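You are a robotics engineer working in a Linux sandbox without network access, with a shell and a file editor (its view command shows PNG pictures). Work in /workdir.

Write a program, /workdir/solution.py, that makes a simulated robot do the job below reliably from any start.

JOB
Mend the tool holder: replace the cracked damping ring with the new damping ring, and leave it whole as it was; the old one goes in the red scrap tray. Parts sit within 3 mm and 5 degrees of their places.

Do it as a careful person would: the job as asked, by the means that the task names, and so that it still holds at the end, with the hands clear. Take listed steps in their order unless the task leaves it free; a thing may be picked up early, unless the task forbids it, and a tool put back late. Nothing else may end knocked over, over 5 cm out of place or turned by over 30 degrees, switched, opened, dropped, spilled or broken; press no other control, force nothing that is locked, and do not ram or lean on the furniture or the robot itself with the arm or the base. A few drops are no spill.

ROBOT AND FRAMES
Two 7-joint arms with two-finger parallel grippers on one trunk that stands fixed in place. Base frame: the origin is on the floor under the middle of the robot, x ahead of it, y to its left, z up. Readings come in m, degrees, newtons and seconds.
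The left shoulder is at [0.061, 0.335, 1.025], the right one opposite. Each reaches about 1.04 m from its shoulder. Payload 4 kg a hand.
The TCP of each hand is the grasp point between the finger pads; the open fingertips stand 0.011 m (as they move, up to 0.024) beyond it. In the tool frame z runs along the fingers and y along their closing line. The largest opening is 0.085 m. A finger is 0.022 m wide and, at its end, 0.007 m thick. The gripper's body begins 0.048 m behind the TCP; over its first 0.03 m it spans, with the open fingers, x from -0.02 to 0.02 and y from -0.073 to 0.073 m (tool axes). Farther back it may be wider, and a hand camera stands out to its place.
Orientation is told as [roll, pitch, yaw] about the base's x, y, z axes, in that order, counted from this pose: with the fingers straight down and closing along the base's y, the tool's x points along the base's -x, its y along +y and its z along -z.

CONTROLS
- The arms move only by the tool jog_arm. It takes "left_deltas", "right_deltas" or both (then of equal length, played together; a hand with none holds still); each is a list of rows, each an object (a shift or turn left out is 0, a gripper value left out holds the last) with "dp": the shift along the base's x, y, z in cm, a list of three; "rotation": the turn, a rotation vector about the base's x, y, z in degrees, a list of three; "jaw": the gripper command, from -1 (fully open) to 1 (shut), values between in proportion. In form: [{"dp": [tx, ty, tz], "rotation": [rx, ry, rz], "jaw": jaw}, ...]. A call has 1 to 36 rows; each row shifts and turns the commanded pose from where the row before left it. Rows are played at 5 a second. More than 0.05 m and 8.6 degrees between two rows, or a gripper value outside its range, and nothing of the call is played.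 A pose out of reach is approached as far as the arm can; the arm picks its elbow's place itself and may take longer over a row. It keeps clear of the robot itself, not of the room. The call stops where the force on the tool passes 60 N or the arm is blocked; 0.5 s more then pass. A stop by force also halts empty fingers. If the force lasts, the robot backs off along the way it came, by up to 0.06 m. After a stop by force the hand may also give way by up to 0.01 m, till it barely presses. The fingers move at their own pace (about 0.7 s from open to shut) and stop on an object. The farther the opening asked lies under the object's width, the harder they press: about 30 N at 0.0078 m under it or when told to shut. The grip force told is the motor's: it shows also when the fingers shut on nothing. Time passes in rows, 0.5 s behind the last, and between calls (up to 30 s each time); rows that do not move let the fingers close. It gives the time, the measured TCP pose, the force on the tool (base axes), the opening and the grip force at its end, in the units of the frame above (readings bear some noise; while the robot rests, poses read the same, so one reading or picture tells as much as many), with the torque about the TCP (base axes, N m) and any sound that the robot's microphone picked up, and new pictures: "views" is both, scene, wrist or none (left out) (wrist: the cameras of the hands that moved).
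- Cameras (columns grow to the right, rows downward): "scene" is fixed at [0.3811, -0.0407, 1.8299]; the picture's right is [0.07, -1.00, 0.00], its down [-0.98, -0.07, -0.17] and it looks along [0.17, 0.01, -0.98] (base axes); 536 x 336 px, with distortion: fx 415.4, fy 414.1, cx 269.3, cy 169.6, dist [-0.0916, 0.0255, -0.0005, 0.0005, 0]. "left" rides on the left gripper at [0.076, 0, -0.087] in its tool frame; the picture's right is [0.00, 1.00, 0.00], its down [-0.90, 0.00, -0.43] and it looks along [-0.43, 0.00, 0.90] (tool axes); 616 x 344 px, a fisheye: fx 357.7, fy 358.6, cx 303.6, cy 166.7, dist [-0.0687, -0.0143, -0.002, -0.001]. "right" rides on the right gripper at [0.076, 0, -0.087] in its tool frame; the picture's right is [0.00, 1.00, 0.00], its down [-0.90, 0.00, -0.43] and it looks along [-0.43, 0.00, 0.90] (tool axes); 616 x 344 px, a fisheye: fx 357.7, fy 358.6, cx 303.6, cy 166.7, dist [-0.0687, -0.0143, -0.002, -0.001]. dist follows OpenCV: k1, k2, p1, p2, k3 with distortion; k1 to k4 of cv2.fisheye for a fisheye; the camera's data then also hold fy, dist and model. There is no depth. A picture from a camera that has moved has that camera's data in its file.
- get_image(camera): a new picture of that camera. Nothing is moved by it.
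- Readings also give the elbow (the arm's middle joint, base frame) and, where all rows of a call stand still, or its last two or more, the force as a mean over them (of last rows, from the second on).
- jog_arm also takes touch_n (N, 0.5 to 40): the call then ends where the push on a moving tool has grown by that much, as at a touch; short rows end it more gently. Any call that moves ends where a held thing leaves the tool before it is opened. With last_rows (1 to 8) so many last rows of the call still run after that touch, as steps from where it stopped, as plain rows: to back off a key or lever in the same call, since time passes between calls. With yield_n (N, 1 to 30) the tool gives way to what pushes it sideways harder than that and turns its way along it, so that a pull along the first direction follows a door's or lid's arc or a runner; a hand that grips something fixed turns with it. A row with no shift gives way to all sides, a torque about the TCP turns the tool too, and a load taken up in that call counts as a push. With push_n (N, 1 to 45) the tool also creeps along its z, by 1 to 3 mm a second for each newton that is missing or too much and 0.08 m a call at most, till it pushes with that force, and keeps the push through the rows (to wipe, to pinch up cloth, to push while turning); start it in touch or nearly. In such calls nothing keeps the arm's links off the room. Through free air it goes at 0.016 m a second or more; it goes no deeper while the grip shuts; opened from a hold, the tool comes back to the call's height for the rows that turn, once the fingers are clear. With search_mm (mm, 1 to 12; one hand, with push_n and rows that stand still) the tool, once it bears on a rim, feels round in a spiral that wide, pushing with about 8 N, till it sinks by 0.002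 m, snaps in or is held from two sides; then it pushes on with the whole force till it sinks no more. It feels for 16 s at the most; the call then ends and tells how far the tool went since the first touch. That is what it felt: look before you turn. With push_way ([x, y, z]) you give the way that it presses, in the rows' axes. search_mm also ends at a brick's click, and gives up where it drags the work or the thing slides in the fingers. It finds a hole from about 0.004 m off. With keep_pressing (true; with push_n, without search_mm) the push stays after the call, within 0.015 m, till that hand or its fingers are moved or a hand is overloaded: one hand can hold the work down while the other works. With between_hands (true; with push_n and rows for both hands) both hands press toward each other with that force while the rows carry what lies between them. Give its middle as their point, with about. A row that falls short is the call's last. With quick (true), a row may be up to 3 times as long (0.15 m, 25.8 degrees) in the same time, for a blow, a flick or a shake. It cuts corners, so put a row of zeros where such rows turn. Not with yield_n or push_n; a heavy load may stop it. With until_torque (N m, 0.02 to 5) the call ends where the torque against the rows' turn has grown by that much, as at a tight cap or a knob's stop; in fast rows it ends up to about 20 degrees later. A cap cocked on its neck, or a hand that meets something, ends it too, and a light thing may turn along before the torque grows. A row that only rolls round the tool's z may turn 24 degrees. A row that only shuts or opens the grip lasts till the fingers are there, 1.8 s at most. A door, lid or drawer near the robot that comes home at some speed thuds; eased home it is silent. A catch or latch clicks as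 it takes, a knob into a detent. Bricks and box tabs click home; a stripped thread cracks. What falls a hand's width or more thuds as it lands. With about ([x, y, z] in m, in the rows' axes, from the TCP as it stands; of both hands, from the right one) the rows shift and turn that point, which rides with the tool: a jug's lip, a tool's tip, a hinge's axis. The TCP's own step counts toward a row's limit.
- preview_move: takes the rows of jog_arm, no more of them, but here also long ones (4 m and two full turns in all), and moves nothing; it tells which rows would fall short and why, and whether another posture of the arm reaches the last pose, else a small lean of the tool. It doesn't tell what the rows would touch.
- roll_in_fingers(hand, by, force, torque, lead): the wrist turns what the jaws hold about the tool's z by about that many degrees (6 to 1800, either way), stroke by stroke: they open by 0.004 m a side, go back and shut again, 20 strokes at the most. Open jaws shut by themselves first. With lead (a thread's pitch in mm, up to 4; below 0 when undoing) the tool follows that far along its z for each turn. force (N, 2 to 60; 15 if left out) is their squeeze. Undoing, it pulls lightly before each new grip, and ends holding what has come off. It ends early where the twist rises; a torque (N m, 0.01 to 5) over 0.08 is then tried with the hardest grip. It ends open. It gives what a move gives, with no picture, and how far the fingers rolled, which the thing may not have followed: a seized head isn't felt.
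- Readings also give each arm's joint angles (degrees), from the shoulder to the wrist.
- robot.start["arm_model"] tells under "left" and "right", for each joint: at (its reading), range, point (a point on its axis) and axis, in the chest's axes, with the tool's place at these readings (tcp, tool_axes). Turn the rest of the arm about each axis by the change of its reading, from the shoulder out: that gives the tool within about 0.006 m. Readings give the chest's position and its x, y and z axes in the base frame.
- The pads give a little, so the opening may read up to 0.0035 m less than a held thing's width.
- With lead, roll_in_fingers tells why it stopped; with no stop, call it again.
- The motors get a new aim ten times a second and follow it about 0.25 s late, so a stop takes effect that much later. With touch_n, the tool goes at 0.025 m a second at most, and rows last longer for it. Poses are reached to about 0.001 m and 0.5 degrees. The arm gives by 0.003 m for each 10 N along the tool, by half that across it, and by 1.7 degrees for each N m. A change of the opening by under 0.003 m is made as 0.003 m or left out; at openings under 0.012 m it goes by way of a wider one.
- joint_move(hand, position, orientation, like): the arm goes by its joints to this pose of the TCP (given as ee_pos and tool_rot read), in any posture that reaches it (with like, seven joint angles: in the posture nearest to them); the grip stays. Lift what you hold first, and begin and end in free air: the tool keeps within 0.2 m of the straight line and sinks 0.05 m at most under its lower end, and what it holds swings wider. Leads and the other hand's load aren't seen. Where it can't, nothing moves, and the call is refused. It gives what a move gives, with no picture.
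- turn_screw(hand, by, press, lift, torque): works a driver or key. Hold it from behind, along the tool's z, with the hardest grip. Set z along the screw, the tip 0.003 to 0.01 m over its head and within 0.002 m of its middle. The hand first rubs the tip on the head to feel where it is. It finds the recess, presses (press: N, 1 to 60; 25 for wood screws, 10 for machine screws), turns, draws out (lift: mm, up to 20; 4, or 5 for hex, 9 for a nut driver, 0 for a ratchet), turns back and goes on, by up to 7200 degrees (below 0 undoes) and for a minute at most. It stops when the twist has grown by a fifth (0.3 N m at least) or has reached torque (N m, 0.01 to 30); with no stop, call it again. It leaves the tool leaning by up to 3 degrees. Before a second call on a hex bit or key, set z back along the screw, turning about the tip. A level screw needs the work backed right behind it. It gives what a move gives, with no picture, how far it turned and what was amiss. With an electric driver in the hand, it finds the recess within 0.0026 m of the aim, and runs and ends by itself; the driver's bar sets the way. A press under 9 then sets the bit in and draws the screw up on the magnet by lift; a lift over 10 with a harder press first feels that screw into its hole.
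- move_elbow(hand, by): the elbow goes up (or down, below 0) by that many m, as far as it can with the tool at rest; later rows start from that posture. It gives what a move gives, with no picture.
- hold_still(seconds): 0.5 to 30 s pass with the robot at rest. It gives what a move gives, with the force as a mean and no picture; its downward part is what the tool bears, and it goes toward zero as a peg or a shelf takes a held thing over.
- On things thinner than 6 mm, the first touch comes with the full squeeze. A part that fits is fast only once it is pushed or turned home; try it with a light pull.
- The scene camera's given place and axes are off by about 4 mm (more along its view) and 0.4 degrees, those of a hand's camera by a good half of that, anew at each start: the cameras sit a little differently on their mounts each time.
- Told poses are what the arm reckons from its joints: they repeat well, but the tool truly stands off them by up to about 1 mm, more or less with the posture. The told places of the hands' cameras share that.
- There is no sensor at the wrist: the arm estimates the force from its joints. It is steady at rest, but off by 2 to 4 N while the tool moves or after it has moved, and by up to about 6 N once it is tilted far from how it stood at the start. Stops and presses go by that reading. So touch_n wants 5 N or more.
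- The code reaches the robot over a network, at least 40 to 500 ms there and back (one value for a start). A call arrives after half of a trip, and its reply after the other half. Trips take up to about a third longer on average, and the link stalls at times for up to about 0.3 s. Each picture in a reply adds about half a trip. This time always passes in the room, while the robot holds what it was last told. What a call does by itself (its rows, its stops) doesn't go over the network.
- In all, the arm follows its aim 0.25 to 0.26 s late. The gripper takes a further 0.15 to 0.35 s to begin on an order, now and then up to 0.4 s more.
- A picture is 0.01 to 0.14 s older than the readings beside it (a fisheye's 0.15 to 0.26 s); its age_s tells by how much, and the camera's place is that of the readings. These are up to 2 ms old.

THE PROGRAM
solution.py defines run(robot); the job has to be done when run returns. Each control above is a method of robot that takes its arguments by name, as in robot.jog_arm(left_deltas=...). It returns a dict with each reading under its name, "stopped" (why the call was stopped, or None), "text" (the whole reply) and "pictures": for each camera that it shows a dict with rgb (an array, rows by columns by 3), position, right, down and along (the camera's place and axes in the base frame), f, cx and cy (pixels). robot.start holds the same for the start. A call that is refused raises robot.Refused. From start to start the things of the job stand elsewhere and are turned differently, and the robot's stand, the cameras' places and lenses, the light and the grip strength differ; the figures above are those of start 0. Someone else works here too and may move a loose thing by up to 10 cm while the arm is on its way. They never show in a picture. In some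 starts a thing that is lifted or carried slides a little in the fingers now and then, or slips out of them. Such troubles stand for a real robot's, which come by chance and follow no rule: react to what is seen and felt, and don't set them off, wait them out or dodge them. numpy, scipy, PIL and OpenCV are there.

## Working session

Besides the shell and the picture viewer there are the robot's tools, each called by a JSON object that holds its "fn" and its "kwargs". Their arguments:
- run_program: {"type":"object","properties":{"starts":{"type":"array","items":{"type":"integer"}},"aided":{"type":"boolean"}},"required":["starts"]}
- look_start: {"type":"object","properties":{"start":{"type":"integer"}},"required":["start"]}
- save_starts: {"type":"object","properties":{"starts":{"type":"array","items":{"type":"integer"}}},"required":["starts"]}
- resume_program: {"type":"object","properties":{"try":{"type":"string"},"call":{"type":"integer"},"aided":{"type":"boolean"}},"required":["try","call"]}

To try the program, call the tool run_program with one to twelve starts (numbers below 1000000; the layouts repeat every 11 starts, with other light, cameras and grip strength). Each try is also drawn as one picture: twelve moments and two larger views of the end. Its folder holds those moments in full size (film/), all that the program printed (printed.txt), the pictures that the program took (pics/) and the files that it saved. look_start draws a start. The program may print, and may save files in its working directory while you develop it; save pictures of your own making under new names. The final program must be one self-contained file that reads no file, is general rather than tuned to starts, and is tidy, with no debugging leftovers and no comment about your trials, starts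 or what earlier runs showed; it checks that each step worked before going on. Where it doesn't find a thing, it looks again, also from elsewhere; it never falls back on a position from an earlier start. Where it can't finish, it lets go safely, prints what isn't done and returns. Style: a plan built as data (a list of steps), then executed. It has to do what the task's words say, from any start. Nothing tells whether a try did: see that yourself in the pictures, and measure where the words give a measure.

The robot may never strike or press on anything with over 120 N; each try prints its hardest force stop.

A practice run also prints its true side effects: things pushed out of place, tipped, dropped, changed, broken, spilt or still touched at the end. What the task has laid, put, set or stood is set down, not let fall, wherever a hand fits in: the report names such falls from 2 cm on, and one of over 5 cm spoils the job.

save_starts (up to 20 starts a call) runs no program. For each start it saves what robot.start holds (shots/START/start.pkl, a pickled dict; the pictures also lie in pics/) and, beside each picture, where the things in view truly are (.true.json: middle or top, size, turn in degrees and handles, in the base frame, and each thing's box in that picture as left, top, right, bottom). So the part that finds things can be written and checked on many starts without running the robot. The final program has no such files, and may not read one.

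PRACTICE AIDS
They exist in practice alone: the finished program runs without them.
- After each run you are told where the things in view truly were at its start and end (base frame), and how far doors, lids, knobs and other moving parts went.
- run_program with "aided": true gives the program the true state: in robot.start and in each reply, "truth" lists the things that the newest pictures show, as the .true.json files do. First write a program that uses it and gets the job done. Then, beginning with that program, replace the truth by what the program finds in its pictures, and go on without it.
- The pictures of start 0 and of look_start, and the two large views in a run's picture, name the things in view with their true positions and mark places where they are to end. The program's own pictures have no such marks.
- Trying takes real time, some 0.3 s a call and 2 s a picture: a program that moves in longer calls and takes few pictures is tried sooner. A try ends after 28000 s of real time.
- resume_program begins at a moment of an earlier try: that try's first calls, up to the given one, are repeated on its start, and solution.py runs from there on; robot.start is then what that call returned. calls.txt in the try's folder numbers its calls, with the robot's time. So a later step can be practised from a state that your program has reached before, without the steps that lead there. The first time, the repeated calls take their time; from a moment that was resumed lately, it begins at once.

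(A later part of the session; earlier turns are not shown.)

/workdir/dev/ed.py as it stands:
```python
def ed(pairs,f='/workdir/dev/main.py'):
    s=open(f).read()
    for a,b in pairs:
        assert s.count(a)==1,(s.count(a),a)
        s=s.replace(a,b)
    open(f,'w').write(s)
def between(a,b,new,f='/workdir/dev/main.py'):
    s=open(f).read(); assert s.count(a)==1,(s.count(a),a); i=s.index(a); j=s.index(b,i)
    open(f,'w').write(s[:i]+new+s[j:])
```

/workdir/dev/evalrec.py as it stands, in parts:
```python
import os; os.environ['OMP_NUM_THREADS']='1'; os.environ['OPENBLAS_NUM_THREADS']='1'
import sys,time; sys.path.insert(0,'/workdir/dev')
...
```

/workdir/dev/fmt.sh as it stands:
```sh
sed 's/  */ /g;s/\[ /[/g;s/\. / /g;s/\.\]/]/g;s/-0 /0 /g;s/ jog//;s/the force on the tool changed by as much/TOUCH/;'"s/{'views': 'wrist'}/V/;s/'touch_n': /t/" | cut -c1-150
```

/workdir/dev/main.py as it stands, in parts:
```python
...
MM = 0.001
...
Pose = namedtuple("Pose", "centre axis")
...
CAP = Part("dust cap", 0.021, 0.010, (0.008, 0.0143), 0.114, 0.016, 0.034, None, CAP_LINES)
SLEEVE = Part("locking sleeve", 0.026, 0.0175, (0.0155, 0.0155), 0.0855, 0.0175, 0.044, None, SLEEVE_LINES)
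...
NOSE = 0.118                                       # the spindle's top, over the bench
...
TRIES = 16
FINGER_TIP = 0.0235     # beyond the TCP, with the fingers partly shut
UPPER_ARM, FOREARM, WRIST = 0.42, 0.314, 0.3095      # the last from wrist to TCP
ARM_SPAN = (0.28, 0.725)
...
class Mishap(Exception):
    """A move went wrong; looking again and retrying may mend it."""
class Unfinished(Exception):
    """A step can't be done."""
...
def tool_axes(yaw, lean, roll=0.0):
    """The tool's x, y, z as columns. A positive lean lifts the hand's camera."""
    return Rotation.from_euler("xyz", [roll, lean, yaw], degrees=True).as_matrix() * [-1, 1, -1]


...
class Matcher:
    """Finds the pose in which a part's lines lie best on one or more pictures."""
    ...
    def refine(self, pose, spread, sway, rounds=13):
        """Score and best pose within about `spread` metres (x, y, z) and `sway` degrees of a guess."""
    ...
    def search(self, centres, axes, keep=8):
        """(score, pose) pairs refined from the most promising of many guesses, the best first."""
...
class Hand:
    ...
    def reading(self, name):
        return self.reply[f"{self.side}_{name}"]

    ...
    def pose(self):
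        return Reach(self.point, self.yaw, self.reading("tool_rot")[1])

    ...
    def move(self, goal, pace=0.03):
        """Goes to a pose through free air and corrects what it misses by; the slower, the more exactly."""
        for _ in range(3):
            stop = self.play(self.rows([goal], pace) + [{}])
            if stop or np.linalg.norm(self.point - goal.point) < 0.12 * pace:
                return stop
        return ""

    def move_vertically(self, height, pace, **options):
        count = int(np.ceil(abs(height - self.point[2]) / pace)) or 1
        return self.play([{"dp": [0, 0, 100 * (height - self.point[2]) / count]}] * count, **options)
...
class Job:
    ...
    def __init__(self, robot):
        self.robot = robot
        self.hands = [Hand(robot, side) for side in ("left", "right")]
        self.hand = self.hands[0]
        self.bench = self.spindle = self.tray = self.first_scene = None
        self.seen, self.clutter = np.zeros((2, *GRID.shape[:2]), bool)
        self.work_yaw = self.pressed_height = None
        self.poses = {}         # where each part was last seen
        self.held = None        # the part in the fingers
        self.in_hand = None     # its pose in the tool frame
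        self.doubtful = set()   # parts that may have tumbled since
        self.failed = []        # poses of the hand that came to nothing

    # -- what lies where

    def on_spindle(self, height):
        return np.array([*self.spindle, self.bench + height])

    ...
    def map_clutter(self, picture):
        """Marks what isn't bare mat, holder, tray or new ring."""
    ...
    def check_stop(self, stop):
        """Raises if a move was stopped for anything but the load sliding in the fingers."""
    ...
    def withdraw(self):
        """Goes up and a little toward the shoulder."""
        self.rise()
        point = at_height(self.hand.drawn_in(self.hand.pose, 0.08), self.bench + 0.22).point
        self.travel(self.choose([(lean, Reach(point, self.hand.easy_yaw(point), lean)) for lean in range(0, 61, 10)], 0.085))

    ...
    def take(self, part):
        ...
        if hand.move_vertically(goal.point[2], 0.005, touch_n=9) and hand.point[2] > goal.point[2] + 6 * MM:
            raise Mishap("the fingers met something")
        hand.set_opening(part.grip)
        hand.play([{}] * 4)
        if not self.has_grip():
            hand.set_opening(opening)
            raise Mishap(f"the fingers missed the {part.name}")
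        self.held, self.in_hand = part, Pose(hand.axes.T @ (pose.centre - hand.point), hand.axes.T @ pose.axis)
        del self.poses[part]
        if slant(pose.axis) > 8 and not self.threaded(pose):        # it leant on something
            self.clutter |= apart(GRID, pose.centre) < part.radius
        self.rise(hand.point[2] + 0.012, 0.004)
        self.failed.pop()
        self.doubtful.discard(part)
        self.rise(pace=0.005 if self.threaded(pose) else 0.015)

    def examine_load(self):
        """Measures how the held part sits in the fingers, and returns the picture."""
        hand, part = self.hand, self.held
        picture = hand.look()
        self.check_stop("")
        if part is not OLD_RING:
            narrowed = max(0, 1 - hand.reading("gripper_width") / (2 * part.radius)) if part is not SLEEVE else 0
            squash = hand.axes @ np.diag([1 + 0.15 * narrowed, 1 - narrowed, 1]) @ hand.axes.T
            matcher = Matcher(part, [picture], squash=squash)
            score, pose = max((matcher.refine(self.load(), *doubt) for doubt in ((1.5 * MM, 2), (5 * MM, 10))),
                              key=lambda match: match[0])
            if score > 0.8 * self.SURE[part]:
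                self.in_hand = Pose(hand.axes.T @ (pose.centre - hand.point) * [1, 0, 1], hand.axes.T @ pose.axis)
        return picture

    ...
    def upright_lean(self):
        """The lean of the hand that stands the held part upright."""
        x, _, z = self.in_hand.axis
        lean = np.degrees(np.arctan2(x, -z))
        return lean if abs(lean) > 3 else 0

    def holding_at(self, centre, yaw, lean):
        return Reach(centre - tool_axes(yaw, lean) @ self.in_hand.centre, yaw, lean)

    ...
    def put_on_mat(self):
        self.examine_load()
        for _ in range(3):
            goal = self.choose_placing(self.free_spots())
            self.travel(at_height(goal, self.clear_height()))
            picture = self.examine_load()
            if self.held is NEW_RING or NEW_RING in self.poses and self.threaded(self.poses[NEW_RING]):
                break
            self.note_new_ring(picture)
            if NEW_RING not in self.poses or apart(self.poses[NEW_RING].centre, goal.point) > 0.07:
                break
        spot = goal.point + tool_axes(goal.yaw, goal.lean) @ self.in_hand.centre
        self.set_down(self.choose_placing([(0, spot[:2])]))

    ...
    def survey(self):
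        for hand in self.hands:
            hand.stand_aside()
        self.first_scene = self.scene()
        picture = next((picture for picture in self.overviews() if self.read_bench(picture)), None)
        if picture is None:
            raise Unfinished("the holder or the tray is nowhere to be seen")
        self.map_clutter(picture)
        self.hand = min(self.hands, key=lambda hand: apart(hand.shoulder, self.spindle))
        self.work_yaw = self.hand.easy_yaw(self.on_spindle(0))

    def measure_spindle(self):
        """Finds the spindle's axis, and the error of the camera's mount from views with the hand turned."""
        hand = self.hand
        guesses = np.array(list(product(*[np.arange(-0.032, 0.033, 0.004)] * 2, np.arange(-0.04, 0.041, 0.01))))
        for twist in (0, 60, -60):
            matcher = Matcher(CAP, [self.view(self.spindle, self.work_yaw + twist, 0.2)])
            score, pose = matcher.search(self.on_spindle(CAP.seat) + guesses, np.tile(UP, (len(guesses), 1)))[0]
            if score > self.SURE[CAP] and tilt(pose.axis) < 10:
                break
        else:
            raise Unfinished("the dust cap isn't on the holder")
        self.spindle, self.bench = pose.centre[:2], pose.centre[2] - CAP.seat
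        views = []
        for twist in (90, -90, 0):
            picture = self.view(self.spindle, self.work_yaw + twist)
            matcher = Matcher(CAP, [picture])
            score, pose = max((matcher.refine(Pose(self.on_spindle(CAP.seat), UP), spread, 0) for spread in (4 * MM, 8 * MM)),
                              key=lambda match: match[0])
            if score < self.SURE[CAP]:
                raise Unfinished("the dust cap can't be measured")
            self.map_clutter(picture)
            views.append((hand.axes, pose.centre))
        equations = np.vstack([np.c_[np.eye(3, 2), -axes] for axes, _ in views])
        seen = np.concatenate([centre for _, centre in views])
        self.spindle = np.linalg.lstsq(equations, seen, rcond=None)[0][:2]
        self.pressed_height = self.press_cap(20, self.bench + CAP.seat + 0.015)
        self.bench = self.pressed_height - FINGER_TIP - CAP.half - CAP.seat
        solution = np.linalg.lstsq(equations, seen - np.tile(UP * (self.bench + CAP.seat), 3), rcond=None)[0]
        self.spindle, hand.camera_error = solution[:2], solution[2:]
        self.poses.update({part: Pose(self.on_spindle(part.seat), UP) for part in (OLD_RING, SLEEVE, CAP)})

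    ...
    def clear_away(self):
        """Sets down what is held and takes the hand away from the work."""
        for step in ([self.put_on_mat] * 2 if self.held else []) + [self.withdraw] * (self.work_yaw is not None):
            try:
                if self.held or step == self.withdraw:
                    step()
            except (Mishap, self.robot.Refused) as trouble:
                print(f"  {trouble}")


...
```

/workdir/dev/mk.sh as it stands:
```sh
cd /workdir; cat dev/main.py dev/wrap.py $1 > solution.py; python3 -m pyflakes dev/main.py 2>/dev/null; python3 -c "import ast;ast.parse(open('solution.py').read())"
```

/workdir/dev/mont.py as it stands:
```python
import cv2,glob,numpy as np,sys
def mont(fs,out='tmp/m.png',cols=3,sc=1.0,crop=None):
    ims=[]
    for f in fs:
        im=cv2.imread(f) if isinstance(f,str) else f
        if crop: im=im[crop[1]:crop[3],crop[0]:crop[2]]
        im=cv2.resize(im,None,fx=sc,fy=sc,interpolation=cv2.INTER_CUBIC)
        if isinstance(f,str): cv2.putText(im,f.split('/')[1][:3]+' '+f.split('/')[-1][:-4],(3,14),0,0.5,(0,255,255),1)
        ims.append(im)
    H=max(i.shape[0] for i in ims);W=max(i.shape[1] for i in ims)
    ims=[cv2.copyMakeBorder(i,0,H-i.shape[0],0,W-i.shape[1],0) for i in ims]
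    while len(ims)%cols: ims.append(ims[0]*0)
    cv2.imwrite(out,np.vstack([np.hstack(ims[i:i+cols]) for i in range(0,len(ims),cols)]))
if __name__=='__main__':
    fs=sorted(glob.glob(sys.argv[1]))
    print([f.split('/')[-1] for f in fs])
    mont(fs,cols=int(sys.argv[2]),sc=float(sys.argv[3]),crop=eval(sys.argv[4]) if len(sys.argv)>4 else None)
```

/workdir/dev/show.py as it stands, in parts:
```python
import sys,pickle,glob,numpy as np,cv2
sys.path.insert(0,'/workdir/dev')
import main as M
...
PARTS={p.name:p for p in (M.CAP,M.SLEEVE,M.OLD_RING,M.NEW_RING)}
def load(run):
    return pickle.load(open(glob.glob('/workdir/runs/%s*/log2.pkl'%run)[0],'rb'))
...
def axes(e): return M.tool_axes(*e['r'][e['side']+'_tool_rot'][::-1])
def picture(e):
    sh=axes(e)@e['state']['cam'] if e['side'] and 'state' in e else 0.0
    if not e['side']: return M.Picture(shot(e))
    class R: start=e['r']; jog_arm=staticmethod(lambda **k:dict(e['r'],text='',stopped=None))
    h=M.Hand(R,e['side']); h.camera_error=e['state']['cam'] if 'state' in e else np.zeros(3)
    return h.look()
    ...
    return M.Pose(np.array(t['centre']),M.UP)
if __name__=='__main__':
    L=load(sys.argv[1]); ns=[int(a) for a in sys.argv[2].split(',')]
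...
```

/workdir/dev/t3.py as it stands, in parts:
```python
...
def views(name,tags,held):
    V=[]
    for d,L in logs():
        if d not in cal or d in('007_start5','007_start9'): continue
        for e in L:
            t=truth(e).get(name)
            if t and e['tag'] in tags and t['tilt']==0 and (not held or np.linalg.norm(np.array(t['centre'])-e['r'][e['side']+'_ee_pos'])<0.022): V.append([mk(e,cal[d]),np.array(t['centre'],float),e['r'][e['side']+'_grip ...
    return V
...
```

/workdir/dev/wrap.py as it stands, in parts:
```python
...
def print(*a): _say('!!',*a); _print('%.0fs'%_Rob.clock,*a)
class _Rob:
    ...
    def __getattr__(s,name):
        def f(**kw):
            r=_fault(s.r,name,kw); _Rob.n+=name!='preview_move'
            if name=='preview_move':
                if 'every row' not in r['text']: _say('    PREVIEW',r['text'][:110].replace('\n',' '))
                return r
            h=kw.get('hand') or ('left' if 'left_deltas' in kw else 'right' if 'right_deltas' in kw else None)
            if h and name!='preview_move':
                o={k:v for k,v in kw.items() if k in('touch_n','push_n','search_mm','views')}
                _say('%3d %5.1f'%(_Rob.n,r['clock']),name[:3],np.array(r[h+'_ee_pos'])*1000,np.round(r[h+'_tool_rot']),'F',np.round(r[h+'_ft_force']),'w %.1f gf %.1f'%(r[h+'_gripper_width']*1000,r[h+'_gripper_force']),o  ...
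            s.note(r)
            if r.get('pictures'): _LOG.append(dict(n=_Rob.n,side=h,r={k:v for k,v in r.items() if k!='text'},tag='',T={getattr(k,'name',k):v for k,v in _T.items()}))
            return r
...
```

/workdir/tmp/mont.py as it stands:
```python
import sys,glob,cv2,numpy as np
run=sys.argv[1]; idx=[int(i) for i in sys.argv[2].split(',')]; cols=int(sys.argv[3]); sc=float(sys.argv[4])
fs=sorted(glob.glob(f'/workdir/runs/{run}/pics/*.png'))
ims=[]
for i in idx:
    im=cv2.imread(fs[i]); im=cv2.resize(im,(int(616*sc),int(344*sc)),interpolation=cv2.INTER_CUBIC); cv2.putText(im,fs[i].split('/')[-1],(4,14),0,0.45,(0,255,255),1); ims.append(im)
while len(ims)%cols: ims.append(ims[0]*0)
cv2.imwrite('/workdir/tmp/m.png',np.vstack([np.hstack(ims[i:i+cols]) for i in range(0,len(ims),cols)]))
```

```bash
cd /workdir && for r in runs/041* runs/040* runs/035*; do echo -n "${r#runs/} "; for p in "dust cap" "locking sleeve" "new damping" "cracked"; do grep "T $p" $r/log.txt | tail -1 | awk '{printf "%s ",$NF}'; done; echo -n "| "; done; echo; awk '/fit dust cap/{f=1} f' runs/041_start2027/log.txt | sh dev/fmt.sh | sed -n 18,52p; echo; grep -B14 "fingers missed" runs/041_start2052/log.txt | sh dev/fmt.sh; grep -A3 "fingers missed" runs/041_start2052/log.txt | sh dev/fmt.sh
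```

```text
041_start2027 0 0 0 0 | 041_start2042 0 0 0 0 | 041_start2052 0 0 1 0 | 041_start2064 1 0 0 0 | 041_start30 0 1 0 0 | 041_start6 0 1 2 0 | 040_start2000 0 0 0 0 | 040_start2008 0 0 2 0 | 040_start2014 0 0 1 0 | 040_start2017 0 0 2 0 | 040_start2022 0 0 180 0 | 040_start2031 1 0 0 0 | 040_start2040 0 0 0 0 | 040_start2048 1 0 0 0 | 040_start2050 0 0 0 0 | 040_start2058 0 0 2 0 | 035_start18 0 1 0 0 | 035_start19 0 0 0 0 | 035_start20 1 1 0 0 | 035_start21 0 1 0 0 | 035_start22 0 0 0 0 | 035_start24 0 1 0 0 | 035_start25 0 0 0 2 | 
 T dust cap [0.7, 0.286, 0.997] yaw 176.0 tilt 0
299 714.6 [699.9 285.7 1013.2] [0 0 161] F [-1 0 0] w 36.5 gf 14.5 V 
 HELD dust cap [2.38, 2.35] [2.2 0 12.6] lean -3 [702 284.9 1000.6] tilt 4 dir 165 ERR [2 -1.1 3.6] ttilt 0
300 718.0 [617.9 139.4 1013.3] [0 -4 161] F [1 -1 1] w 36.5 gf 14.1 
 T dust cap [0.618, 0.14, 0.997] yaw 177.0 tilt 4
301 719.3 [617.9 139.5 1013.3] [0 -4 161] F [1 -1 1] w 36.5 gf 14.4 V 
 HELD dust cap [2.1, 2.05] [1.7 0 13.6] lean 0 [618.7 139.2 999.6] tilt 2 dir 28 ERR [0.7 -0.8 2.6] ttilt 4
302 721.5 [616.8 139.1 1000.4] [0 0 161] F [1 1 -0] w 40.0 gf 27.9 
 T dust cap [0.617, 0.139, 0.984] yaw 177.0 tilt 0
303 722.8 [617.7 139.3 999.3] [0 0 161] F [-1 1 2] w 40.3 gf 34.9 
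304 724.1 [618.1 138.9 1000.4] [0 0 161] F [-1 1 2] w 40.3 gf 34.6 
305 725.4 [618.1 139 1000.3] [0 0 161] F [-1 1 2] w 40.3 gf 34.7 V 
 HELD dust cap [2.15, 2.14] [2.3 0 11.8] lean 0 [620.3 138.2 988.5] tilt 2 dir 158 ERR [2.3 -0.8 4.5] ttilt 0
306 727.4 [616.8 139.7 993.9] [0 0 162] F [0 0 1] w 40.3 gf 34.1 
 T dust cap [0.617, 0.14, 0.978] yaw 177.0 tilt 0
307 728.7 [616.9 139.8 994 ] [0 0 161] F [-1 2 3] w 40.3 gf 34.5 
308 730.0 [616.7 139.5 993.9] [0 0 162] F [-1 2 5] w 40.3 gf 34.6 
309 731.6 [616.4 139.4 993.9] [0 0 162] F [-1 1 1] w 40.3 gf 34.5 {t7} TOUCH 
310 749.0 [622.2 137.3 993.9] [0 0 162] F [2 5 9] w 40.3 gf 34.4 {'push_n': 8, 'search_mm': 5} 
 T dust cap [0.623, 0.138, 0.978] yaw 177.0 tilt 1
!! the dust cap doesn't go onto the spindle; trying again
311 750.2 [621.6 136 993.7] [0 0 162] F [2 4 8] w 40.3 gf 34.4 V 
 T dust cap [0.622, 0.136, 0.978] yaw 177.0 tilt 1
 HELD dust cap [2.31, 2.29] [2.1 0 11.9] lean 0 [623.7 135.4 981.8] tilt 2 dir 175 ERR [1.7 -0.6 3.8] ttilt 1
312 752.1 [619.4 132.9 1006.3] [0 0 162] F [-1 -1 -1] w 40.3 gf 34.8 
 T dust cap [0.62, 0.133, 0.99] yaw 177.0 tilt 1
313 753.1 [619.5 133 1012 ] [0 0 162] F [-1 0 -1] w 40.3 gf 34.9 
 T dust cap [0.62, 0.133, 0.996] yaw 177.0 tilt 1
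314 754.8 [617.3 139.2 1012.7] [0 0 162] F [0 0 0] w 40.3 gf 34.9 
 T dust cap [0.618, 0.139, 0.997] yaw 177.0 tilt 0
315 756.0 [617.4 139.1 1012.7] [0 0 162] F [0 0 0] w 40.3 gf 34.1 V 
 HELD dust cap [2.2, 2.19] [2.2 0 12.1] lean 0 [619.5 138.4 1000.6] tilt 3 dir 171 ERR [1.5 -0.6 3.6] ttilt 0
316 758.4 [616.9 139.2 998.4] [0 0 161] F [-1 1 0] w 40.3 gf 34.7 
 T dust cap [0.618, 0.139, 0.983] yaw 176.0 tilt 0
317 759.6 [617 139.2 998.6] [0 0 161] F [-1 1 0] w 40.3 gf 35.2 V 

106 233.1 [658.1 39.7 1009.1] [0 10 162] F [-1 0 0] w 63.9 gf 0.0 V 
 REC new ring [4.3] [658.4 41.1 861.6] tilt 0 dir 27 ERR [0.4 1.1 4.6] ttilt 0
== take new ring
107 234.9 [658.1 39.7 1009 ] [0 10 162] F [-1 0 0] w 66.6 gf 0.0 
108 237.2 [657.1 41.4 1001.2] [0 0 117] F [1 0 -0] w 66.6 gf 0.0 
109 238.9 [659.1 41.1 928.4] [0 0 117] F [0 0 0] w 66.6 gf 0.0 
110 239.9 [659 40.9 928.5] [0 0 117] F [0 0 0] w 66.6 gf 0.1 V 
 REC new ring [4.41, 4.17] [657.8 41.4 856.9] tilt 0 dir 0 ERR [-0.2 1.4 -0.1] ttilt 0
111 241.5 [657.8 41.6 928.5] [0 0 117] F [0 0 0] w 66.6 gf 0.0 
112 244.5 [658.4 41.6 872.6] [0 0 117] F [0 0 0] w 66.6 gf 0.0 {t9} 
 T new damping ring [0.586, 0.049, 0.857] yaw 147.0 tilt 0
113 245.9 [658.3 41.5 872.8] [0 0 117] F [0 1 1] w 42.2 gf 0.0 
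114 247.4 [658.3 41.5 872.8] [0 0 117] F [0 1 1] w 42.2 gf 0.1 
115 248.8 [658.3 41.5 872.8] [0 0 117] F [0 1 1] w 66.0 gf 0.1 
!! the fingers missed the new ring; trying again
!! the fingers missed the new ring; trying again
116 251.2 [657.6 41.5 1001.7] [0 0 117] F [-1 0 -1] w 66.0 gf 0.0 
117 253.7 [658 41 1008.8] [0 10 162] F [0 -1 -0] w 66.0 gf 0.1 
118 254.8 [658 41 1008.5] [0 10 162] F [0 -1 -0] w 66.0 gf 0.0 V 
```

```bash
cd /workdir && cat > dev/herr.py <<'EOF'
import sys,glob,re,numpy as np
np.set_printoptions(precision=1,suppress=True,linewidth=200)
for f in sum([sorted(glob.glob(f'/workdir/runs/{g}*/log.txt')) for g in sys.argv[1].split(',')],[]):
    step='';D={};w=''
    for l in open(f):
        m=re.search(r'MEASURE \[.*?\] ([\d.]+) \[.*?\] (\[.*?\])',l)
        if m: bench=float(m[1])*1000-850; cam=m[2]
        if l.startswith('==') and 'take' not in l: step=l.split()[1]
        m=re.search(r' w ([\d.]+) gf ([\d.]+)',l)
        if m: w=m[1]+'/'+m[2][:-2]
        m=re.match(r'\s+HELD (.*?) \[[-\d., ]+\] \[(.*?)\] lean (-?\d+).*ERR \[(.*?)\] ttilt (\d+)',l)
        if m and step=='fit' and abs(int(m[3]))<6: D.setdefault(m[1],[]).append((w,float(m[4].split()[2])-bench))
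    print(f.split('/')[3].ljust(14),' | '.join(k[:1]+' '+' '.join('%s:%.1f'%x if k[0]=='d' else '%.1f'%x[1] for x in v[-3:]) for k,v in sorted(D.items())),cam)
EOF
python3 dev/herr.py 041,040,035
```

```text
041_start2027  d 40.3/34:3.3 40.3/34:3.1 40.3/35:3.8 | l 1.6 1.0 1.1 | n 0.9 0.5 0.7 [-1.3 -1.5  2.7]
041_start2042  d 37.2/13:1.2 37.2/13:0.7 41.1/29:1.6 | l 1.0 0.4 0.3 | n 0.7 -0.3 -0.1 [-0.3  1.3 -2.9]
041_start2052  d 37.1/12:1.0 36.7/12:3.9 40.8/29:2.1 | l 0.5 0.6 0.3 | n -0.0 -1.0 0.8 [ 0.1 -1.5  0.1]
041_start2064  d 37.5/12:1.0 37.5/13:0.7 41.6/30:0.1 | l -0.4 -0.5 0.0 | n -0.8 -1.3 -1.0 [0.1 3.6 2.8]
041_start30    d 38.4/11:0.7 38.4/11:0.2 42.2/22:0.7 | l 0.7 0.4 -0.6 | n 0.5 0.1 -0.1 [ 2.1 -2.  -6.8]
041_start6     d 37.2/11:1.6 37.2/11:1.8 40.8/27:2.9 | l 0.9 0.9 0.4 | n 2.2 1.1 1.4 [ 4.3  2.3 -3.6]
040_start2000  d 37.6/13:0.3 37.6/12:1.2 41.2/21:1.7 | l 0.8 0.1 0.6 | n 1.2 0.3 0.3 [-3.8 -0.2  3.1]
040_start2008  d 37.5/11:2.4 37.5/11:2.3 40.9/23:1.7 | l 0.1 0.8 0.4 | n 1.8 -0.2 1.1 [ 0.1 -1.5  1.4]
040_start2014  d 38.0/12:0.5 38.0/12:-0.4 41.6/26:0.5 | l 0.6 0.6 0.7 [ 0.   0.8 -0.1]
040_start2017  d 37.7/13:-0.2 37.7/14:-0.2 42.0/37:0.6 | l 0.3 0.2 0.8 | n -0.9 0.2 0.3 [ 1.5  0.1 -2.3]
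040_start2022  d 37.5/12:1.9 37.5/12:1.2 41.3/29:1.4 | l 1.2 1.1 0.5 | n -1.0 -0.2 -1.0 [-2.5 -0.2  1.1]
040_start2031  d 37.2/15:0.5 37.2/15:0.3 41.8/35:0.7 | l 0.8 0.8 0.6 | n 0.3 0.2 0.2 [-0.9 -0.  -1.9]
040_start2040  d 38.3/11:0.1 38.3/11:1.4 41.9/18:1.0 | l 0.5 0.9 0.9 | n -0.2 -0.4 -0.4 [ 1.1 -0.2 -2.4]
040_start2048  d 37.6/15:-0.4 37.6/15:0.0 42.0/35:-0.6 | l 0.3 0.4 -0.2 | n -0.6 -0.8 -0.8 [-2.6 -0.2  1.9]
040_start2050  d 38.0/13:-0.9 38.0/12:-1.0 42.0/25:-0.8 | l -0.1 -0.5 -0.0 | n -2.6 -2.3 -1.1 [ 0.8 -2.9 -3.3]
040_start2058  d 37.2/14:0.2 37.2/15:0.9 41.7/38:0.7 | l 0.9 0.1 0.8 | n -0.0 -0.7 -0.2 [-1.3  0.6 -0.2]
035_start18    d 37.6/13:-0.3 37.6/13:0.1 41.6/34:1.2 | l 0.9 1.0 1.0 | n -0.9 -1.0 -0.6 [ 3.5 -3.8 -3.1]
035_start19    d 37.3/15:0.4 37.3/15:0.4 41.6/42:1.0 | l -0.1 0.4 0.4 | n 0.4 0.9 0.4 [ 0.4 -1.  -1.5]
035_start20    d 38.0/12:1.0 38.0/12:-0.3 41.4/24:0.7 | l 0.9 0.7 -0.0 | n 1.5 -0.3 0.2 [-0.5 -1.7  0.7]
035_start21    d 37.5/12:0.7 37.5/12:0.5 41.6/29:1.9 | l 0.5 0.3 0.1 | n -0.5 -1.4 -0.8 [-0.7  0.1  3.7]
035_start22    d 38.4/9:-0.6 38.4/10:0.4 41.7/22:0.3 | l 0.3 0.0 0.4 | n -0.6 -0.8 -0.1 [-0.7  0.4  3.4]
035_start24    d 38.1/12:-0.2 38.1/12:-0.6 42.0/24:-0.2 | l 0.9 0.5 0.5 | n -0.9 0.1 -0.4 [ 1.7  0.7 -5.2]
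035_start25     [-4.3 -0.   4.4]
```

```bash
cd /workdir && cat > dev/theld.py <<'EOF'
import os; os.environ['OMP_NUM_THREADS']='1'; os.environ['OPENBLAS_NUM_THREADS']='1'
import sys,re; sys.path.insert(0,'/workdir/dev')
from show import *
from multiprocessing import Pool
cv2.setNumThreads(1)
np.set_printoptions(precision=1,suppress=True,linewidth=200)
def work(run):
    L=load(run); T=open(f'/workdir/runs/{run}/log.txt').read()
    w0=float(re.search(r'w ([\d.]+) gf [1-9]\d',T[T.index('take dust cap'):])[1])/1000
    out=[]
    for name in ('dust cap','new ring'):
      es=[e for e in L if e['tag']=='held' and e['part']==name and e['T'][name]['tilt']<6][-3:]
      for e in es:
        part=PARTS[name]; pic=picture(e); A=axes(e); P=np.array(e['r'][e['side']+'_ee_pos']); w=e['r'][e['side']+'_gripper_width']
        ih=M.Pose(*e['state']['in_hand']); t=np.array(e['T'][name]['centre'])+[0,0,e['state']['bench']-0.85]; res=[]
        for off in (0,0.042-w0,0.001,0.002):
            n=max(0,1-(w+off)/(2*part.radius)); m=M.Matcher(part,[pic],squash=A@np.diag([1+0.15*n,1-n,1])@A.T)
            s,p=m.refine(M.Pose(P+A@ih.centre,A@ih.axis),0.0025,2); res.append((s,(p.centre[2]-t[2])*1000))
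        out.append((name,run,w0,w,np.array(res)))
    return out
if __name__=='__main__':
    runs=[os.path.basename(d) for g in sys.argv[1].split(',') for d in sorted(glob.glob('/workdir/runs/'+g+'*'))]
    with Pool(2) as p: R=sum(p.map(work,runs,1),[])
    for name in ('dust cap','new ring'):
        r=[x for x in R if x[0]==name]; Z=np.array([x[4][:,1] for x in r]); S=np.array([x[4][:,0] for x in r])
        best=Z[:,[0,2,3]][np.arange(len(Z)),S[:,[0,2,3]].argmax(1)]
        for lab,z in zip(('none','calibrated','+1','+2','best'),[*Z.T,best]): print(name,lab,'mean %.2f sd %.2f min %.1f max %.1f'%(z.mean(),z.std(),z.min(),z.max()))
    print([(x[1][9:],round(x[2]*1000,1)) for x in R[::6]])
EOF
python3 dev/theld.py 041,040,035
```

```text
dust cap none mean 0.92 sd 1.35 min -0.9 max 7.5
dust cap calibrated mean 0.30 sd 1.06 min -1.5 max 6.5
dust cap +1 mean -0.60 sd 1.42 min -3.1 max 6.0
dust cap +2 mean -1.88 sd 1.88 min -5.0 max 3.7
dust cap best mean -0.24 sd 1.06 min -2.2 max 3.7
new ring none mean -0.07 sd 0.90 min -2.6 max 2.2
new ring calibrated mean -0.68 sd 0.81 min -2.6 max 1.1
new ring +1 mean -1.66 sd 0.87 min -4.0 max 0.9
new ring +2 mean -3.24 sd 0.76 min -5.1 max -0.9
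new ring best mean -1.80 sd 1.35 min -4.2 max 2.0
[('2027', 41.2), ('2042', 41.6), ('2052', 41.1), ('2064', 41.6), ('30', 42.2), ('6', 40.8), ('2000', 41.6), ('2008', 40.9), ('2014', 41.6), ('2017', 42.0), ('2022', 41.6), ('2031', 41.5), ('2040', 41.9), ('2048', 42.0), ('2050', 42.0), ('2058', 41.7), ('18', 41.6), ('19', 41.9), ('20', 41.4), ('21', 42.1), ('22', 42.0), ('24', 42.0)]
```

```bash
cd /workdir && cat > tmp/e.py <<'EOF'
import sys; sys.path.insert(0,'/workdir/dev')
from ed import *
ed([
('''            narrowed = max(0, 1 - hand.reading("gripper_width") / (2 * part.radius)) if part is not SLEEVE else 0
''','''            width = hand.reading("gripper_width") + PAD_GIVE
            narrowed = max(0, 1 - width / (2 * part.radius)) if part is not SLEEVE else 0
'''),
('''FINGER_TIP = 0.0235     # beyond the TCP, with the fingers partly shut
''','''AIMS = (0, 1.5, -1.5, 3, -3)    # mm along the tool's x, tried in turn where a part won't go onto the spindle
FINGER_TIP = 0.0235             # beyond the TCP, with the fingers partly shut
PAD_GIVE = 0.0005
'''),
('''        self.failed = []        # poses of the hand that came to nothing
''','''        self.failed = []        # poses of the hand that came to nothing
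        self.misses = 0         # how often the held part has missed the spindle
'''),
('''        del self.poses[part]
''','''        self.misses = 0
        del self.poses[part]
'''),
('''        self.examine_load()
        for gap in (0.022, 0.008, 0.003):
            lean = self.upright_lean()
            entry = self.holding_at(self.on_spindle(NOSE + gap + part.half), self.work_yaw, lean)
''','''        aside = AIMS[self.misses % len(AIMS)] * MM * tool_axes(self.work_yaw, 0)[:, 0]
        self.examine_load()
        for gap in (0.022, 0.008, 0.003):
            lean = self.upright_lean()
            entry = self.holding_at(self.on_spindle(NOSE + gap + part.half) + aside, self.work_yaw, lean)
'''),
('''                self.check_stop("")
                raise Mishap(f"the {part.name} doesn't go''','''                self.misses += 1
                self.check_stop("")
                raise Mishap(f"the {part.name} doesn't go'''),
('''        for twist in (90, -90, 0):
''','''        for twist in (90, -90, 0, 60, -60, 120, -120):
'''),
('''            if score < self.SURE[CAP]:
                raise Unfinished("the dust cap can't be measured")
            self.map_clutter(picture)
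            views.append((hand.axes, pose.centre))
''','''            self.map_clutter(picture)
            if score > self.SURE[CAP]:
                views.append((hand.axes, pose.centre))
            if len(views) == 3:
                break
        else:
            raise Unfinished("the dust cap can't be measured")
'''),
])
between('''        for step in ([self.put_on_mat] * 2''','''            except (Mishap, self.robot.Refused) as trouble:''','''        for _ in range(3):
            try:
                if self.held:
                    self.put_on_mat()
                if self.work_yaw is not None:
                    self.withdraw()
                return
''')
EOF
python3 tmp/e.py; echo "_P={'dust cap':0.35,'locking sleeve':0.35,'new ring':0.35,'cracked ring':0.45};_MAXF=4" > dev/f3.py; sh dev/mk.sh dev/f3.py
```

```text
(no output)
```

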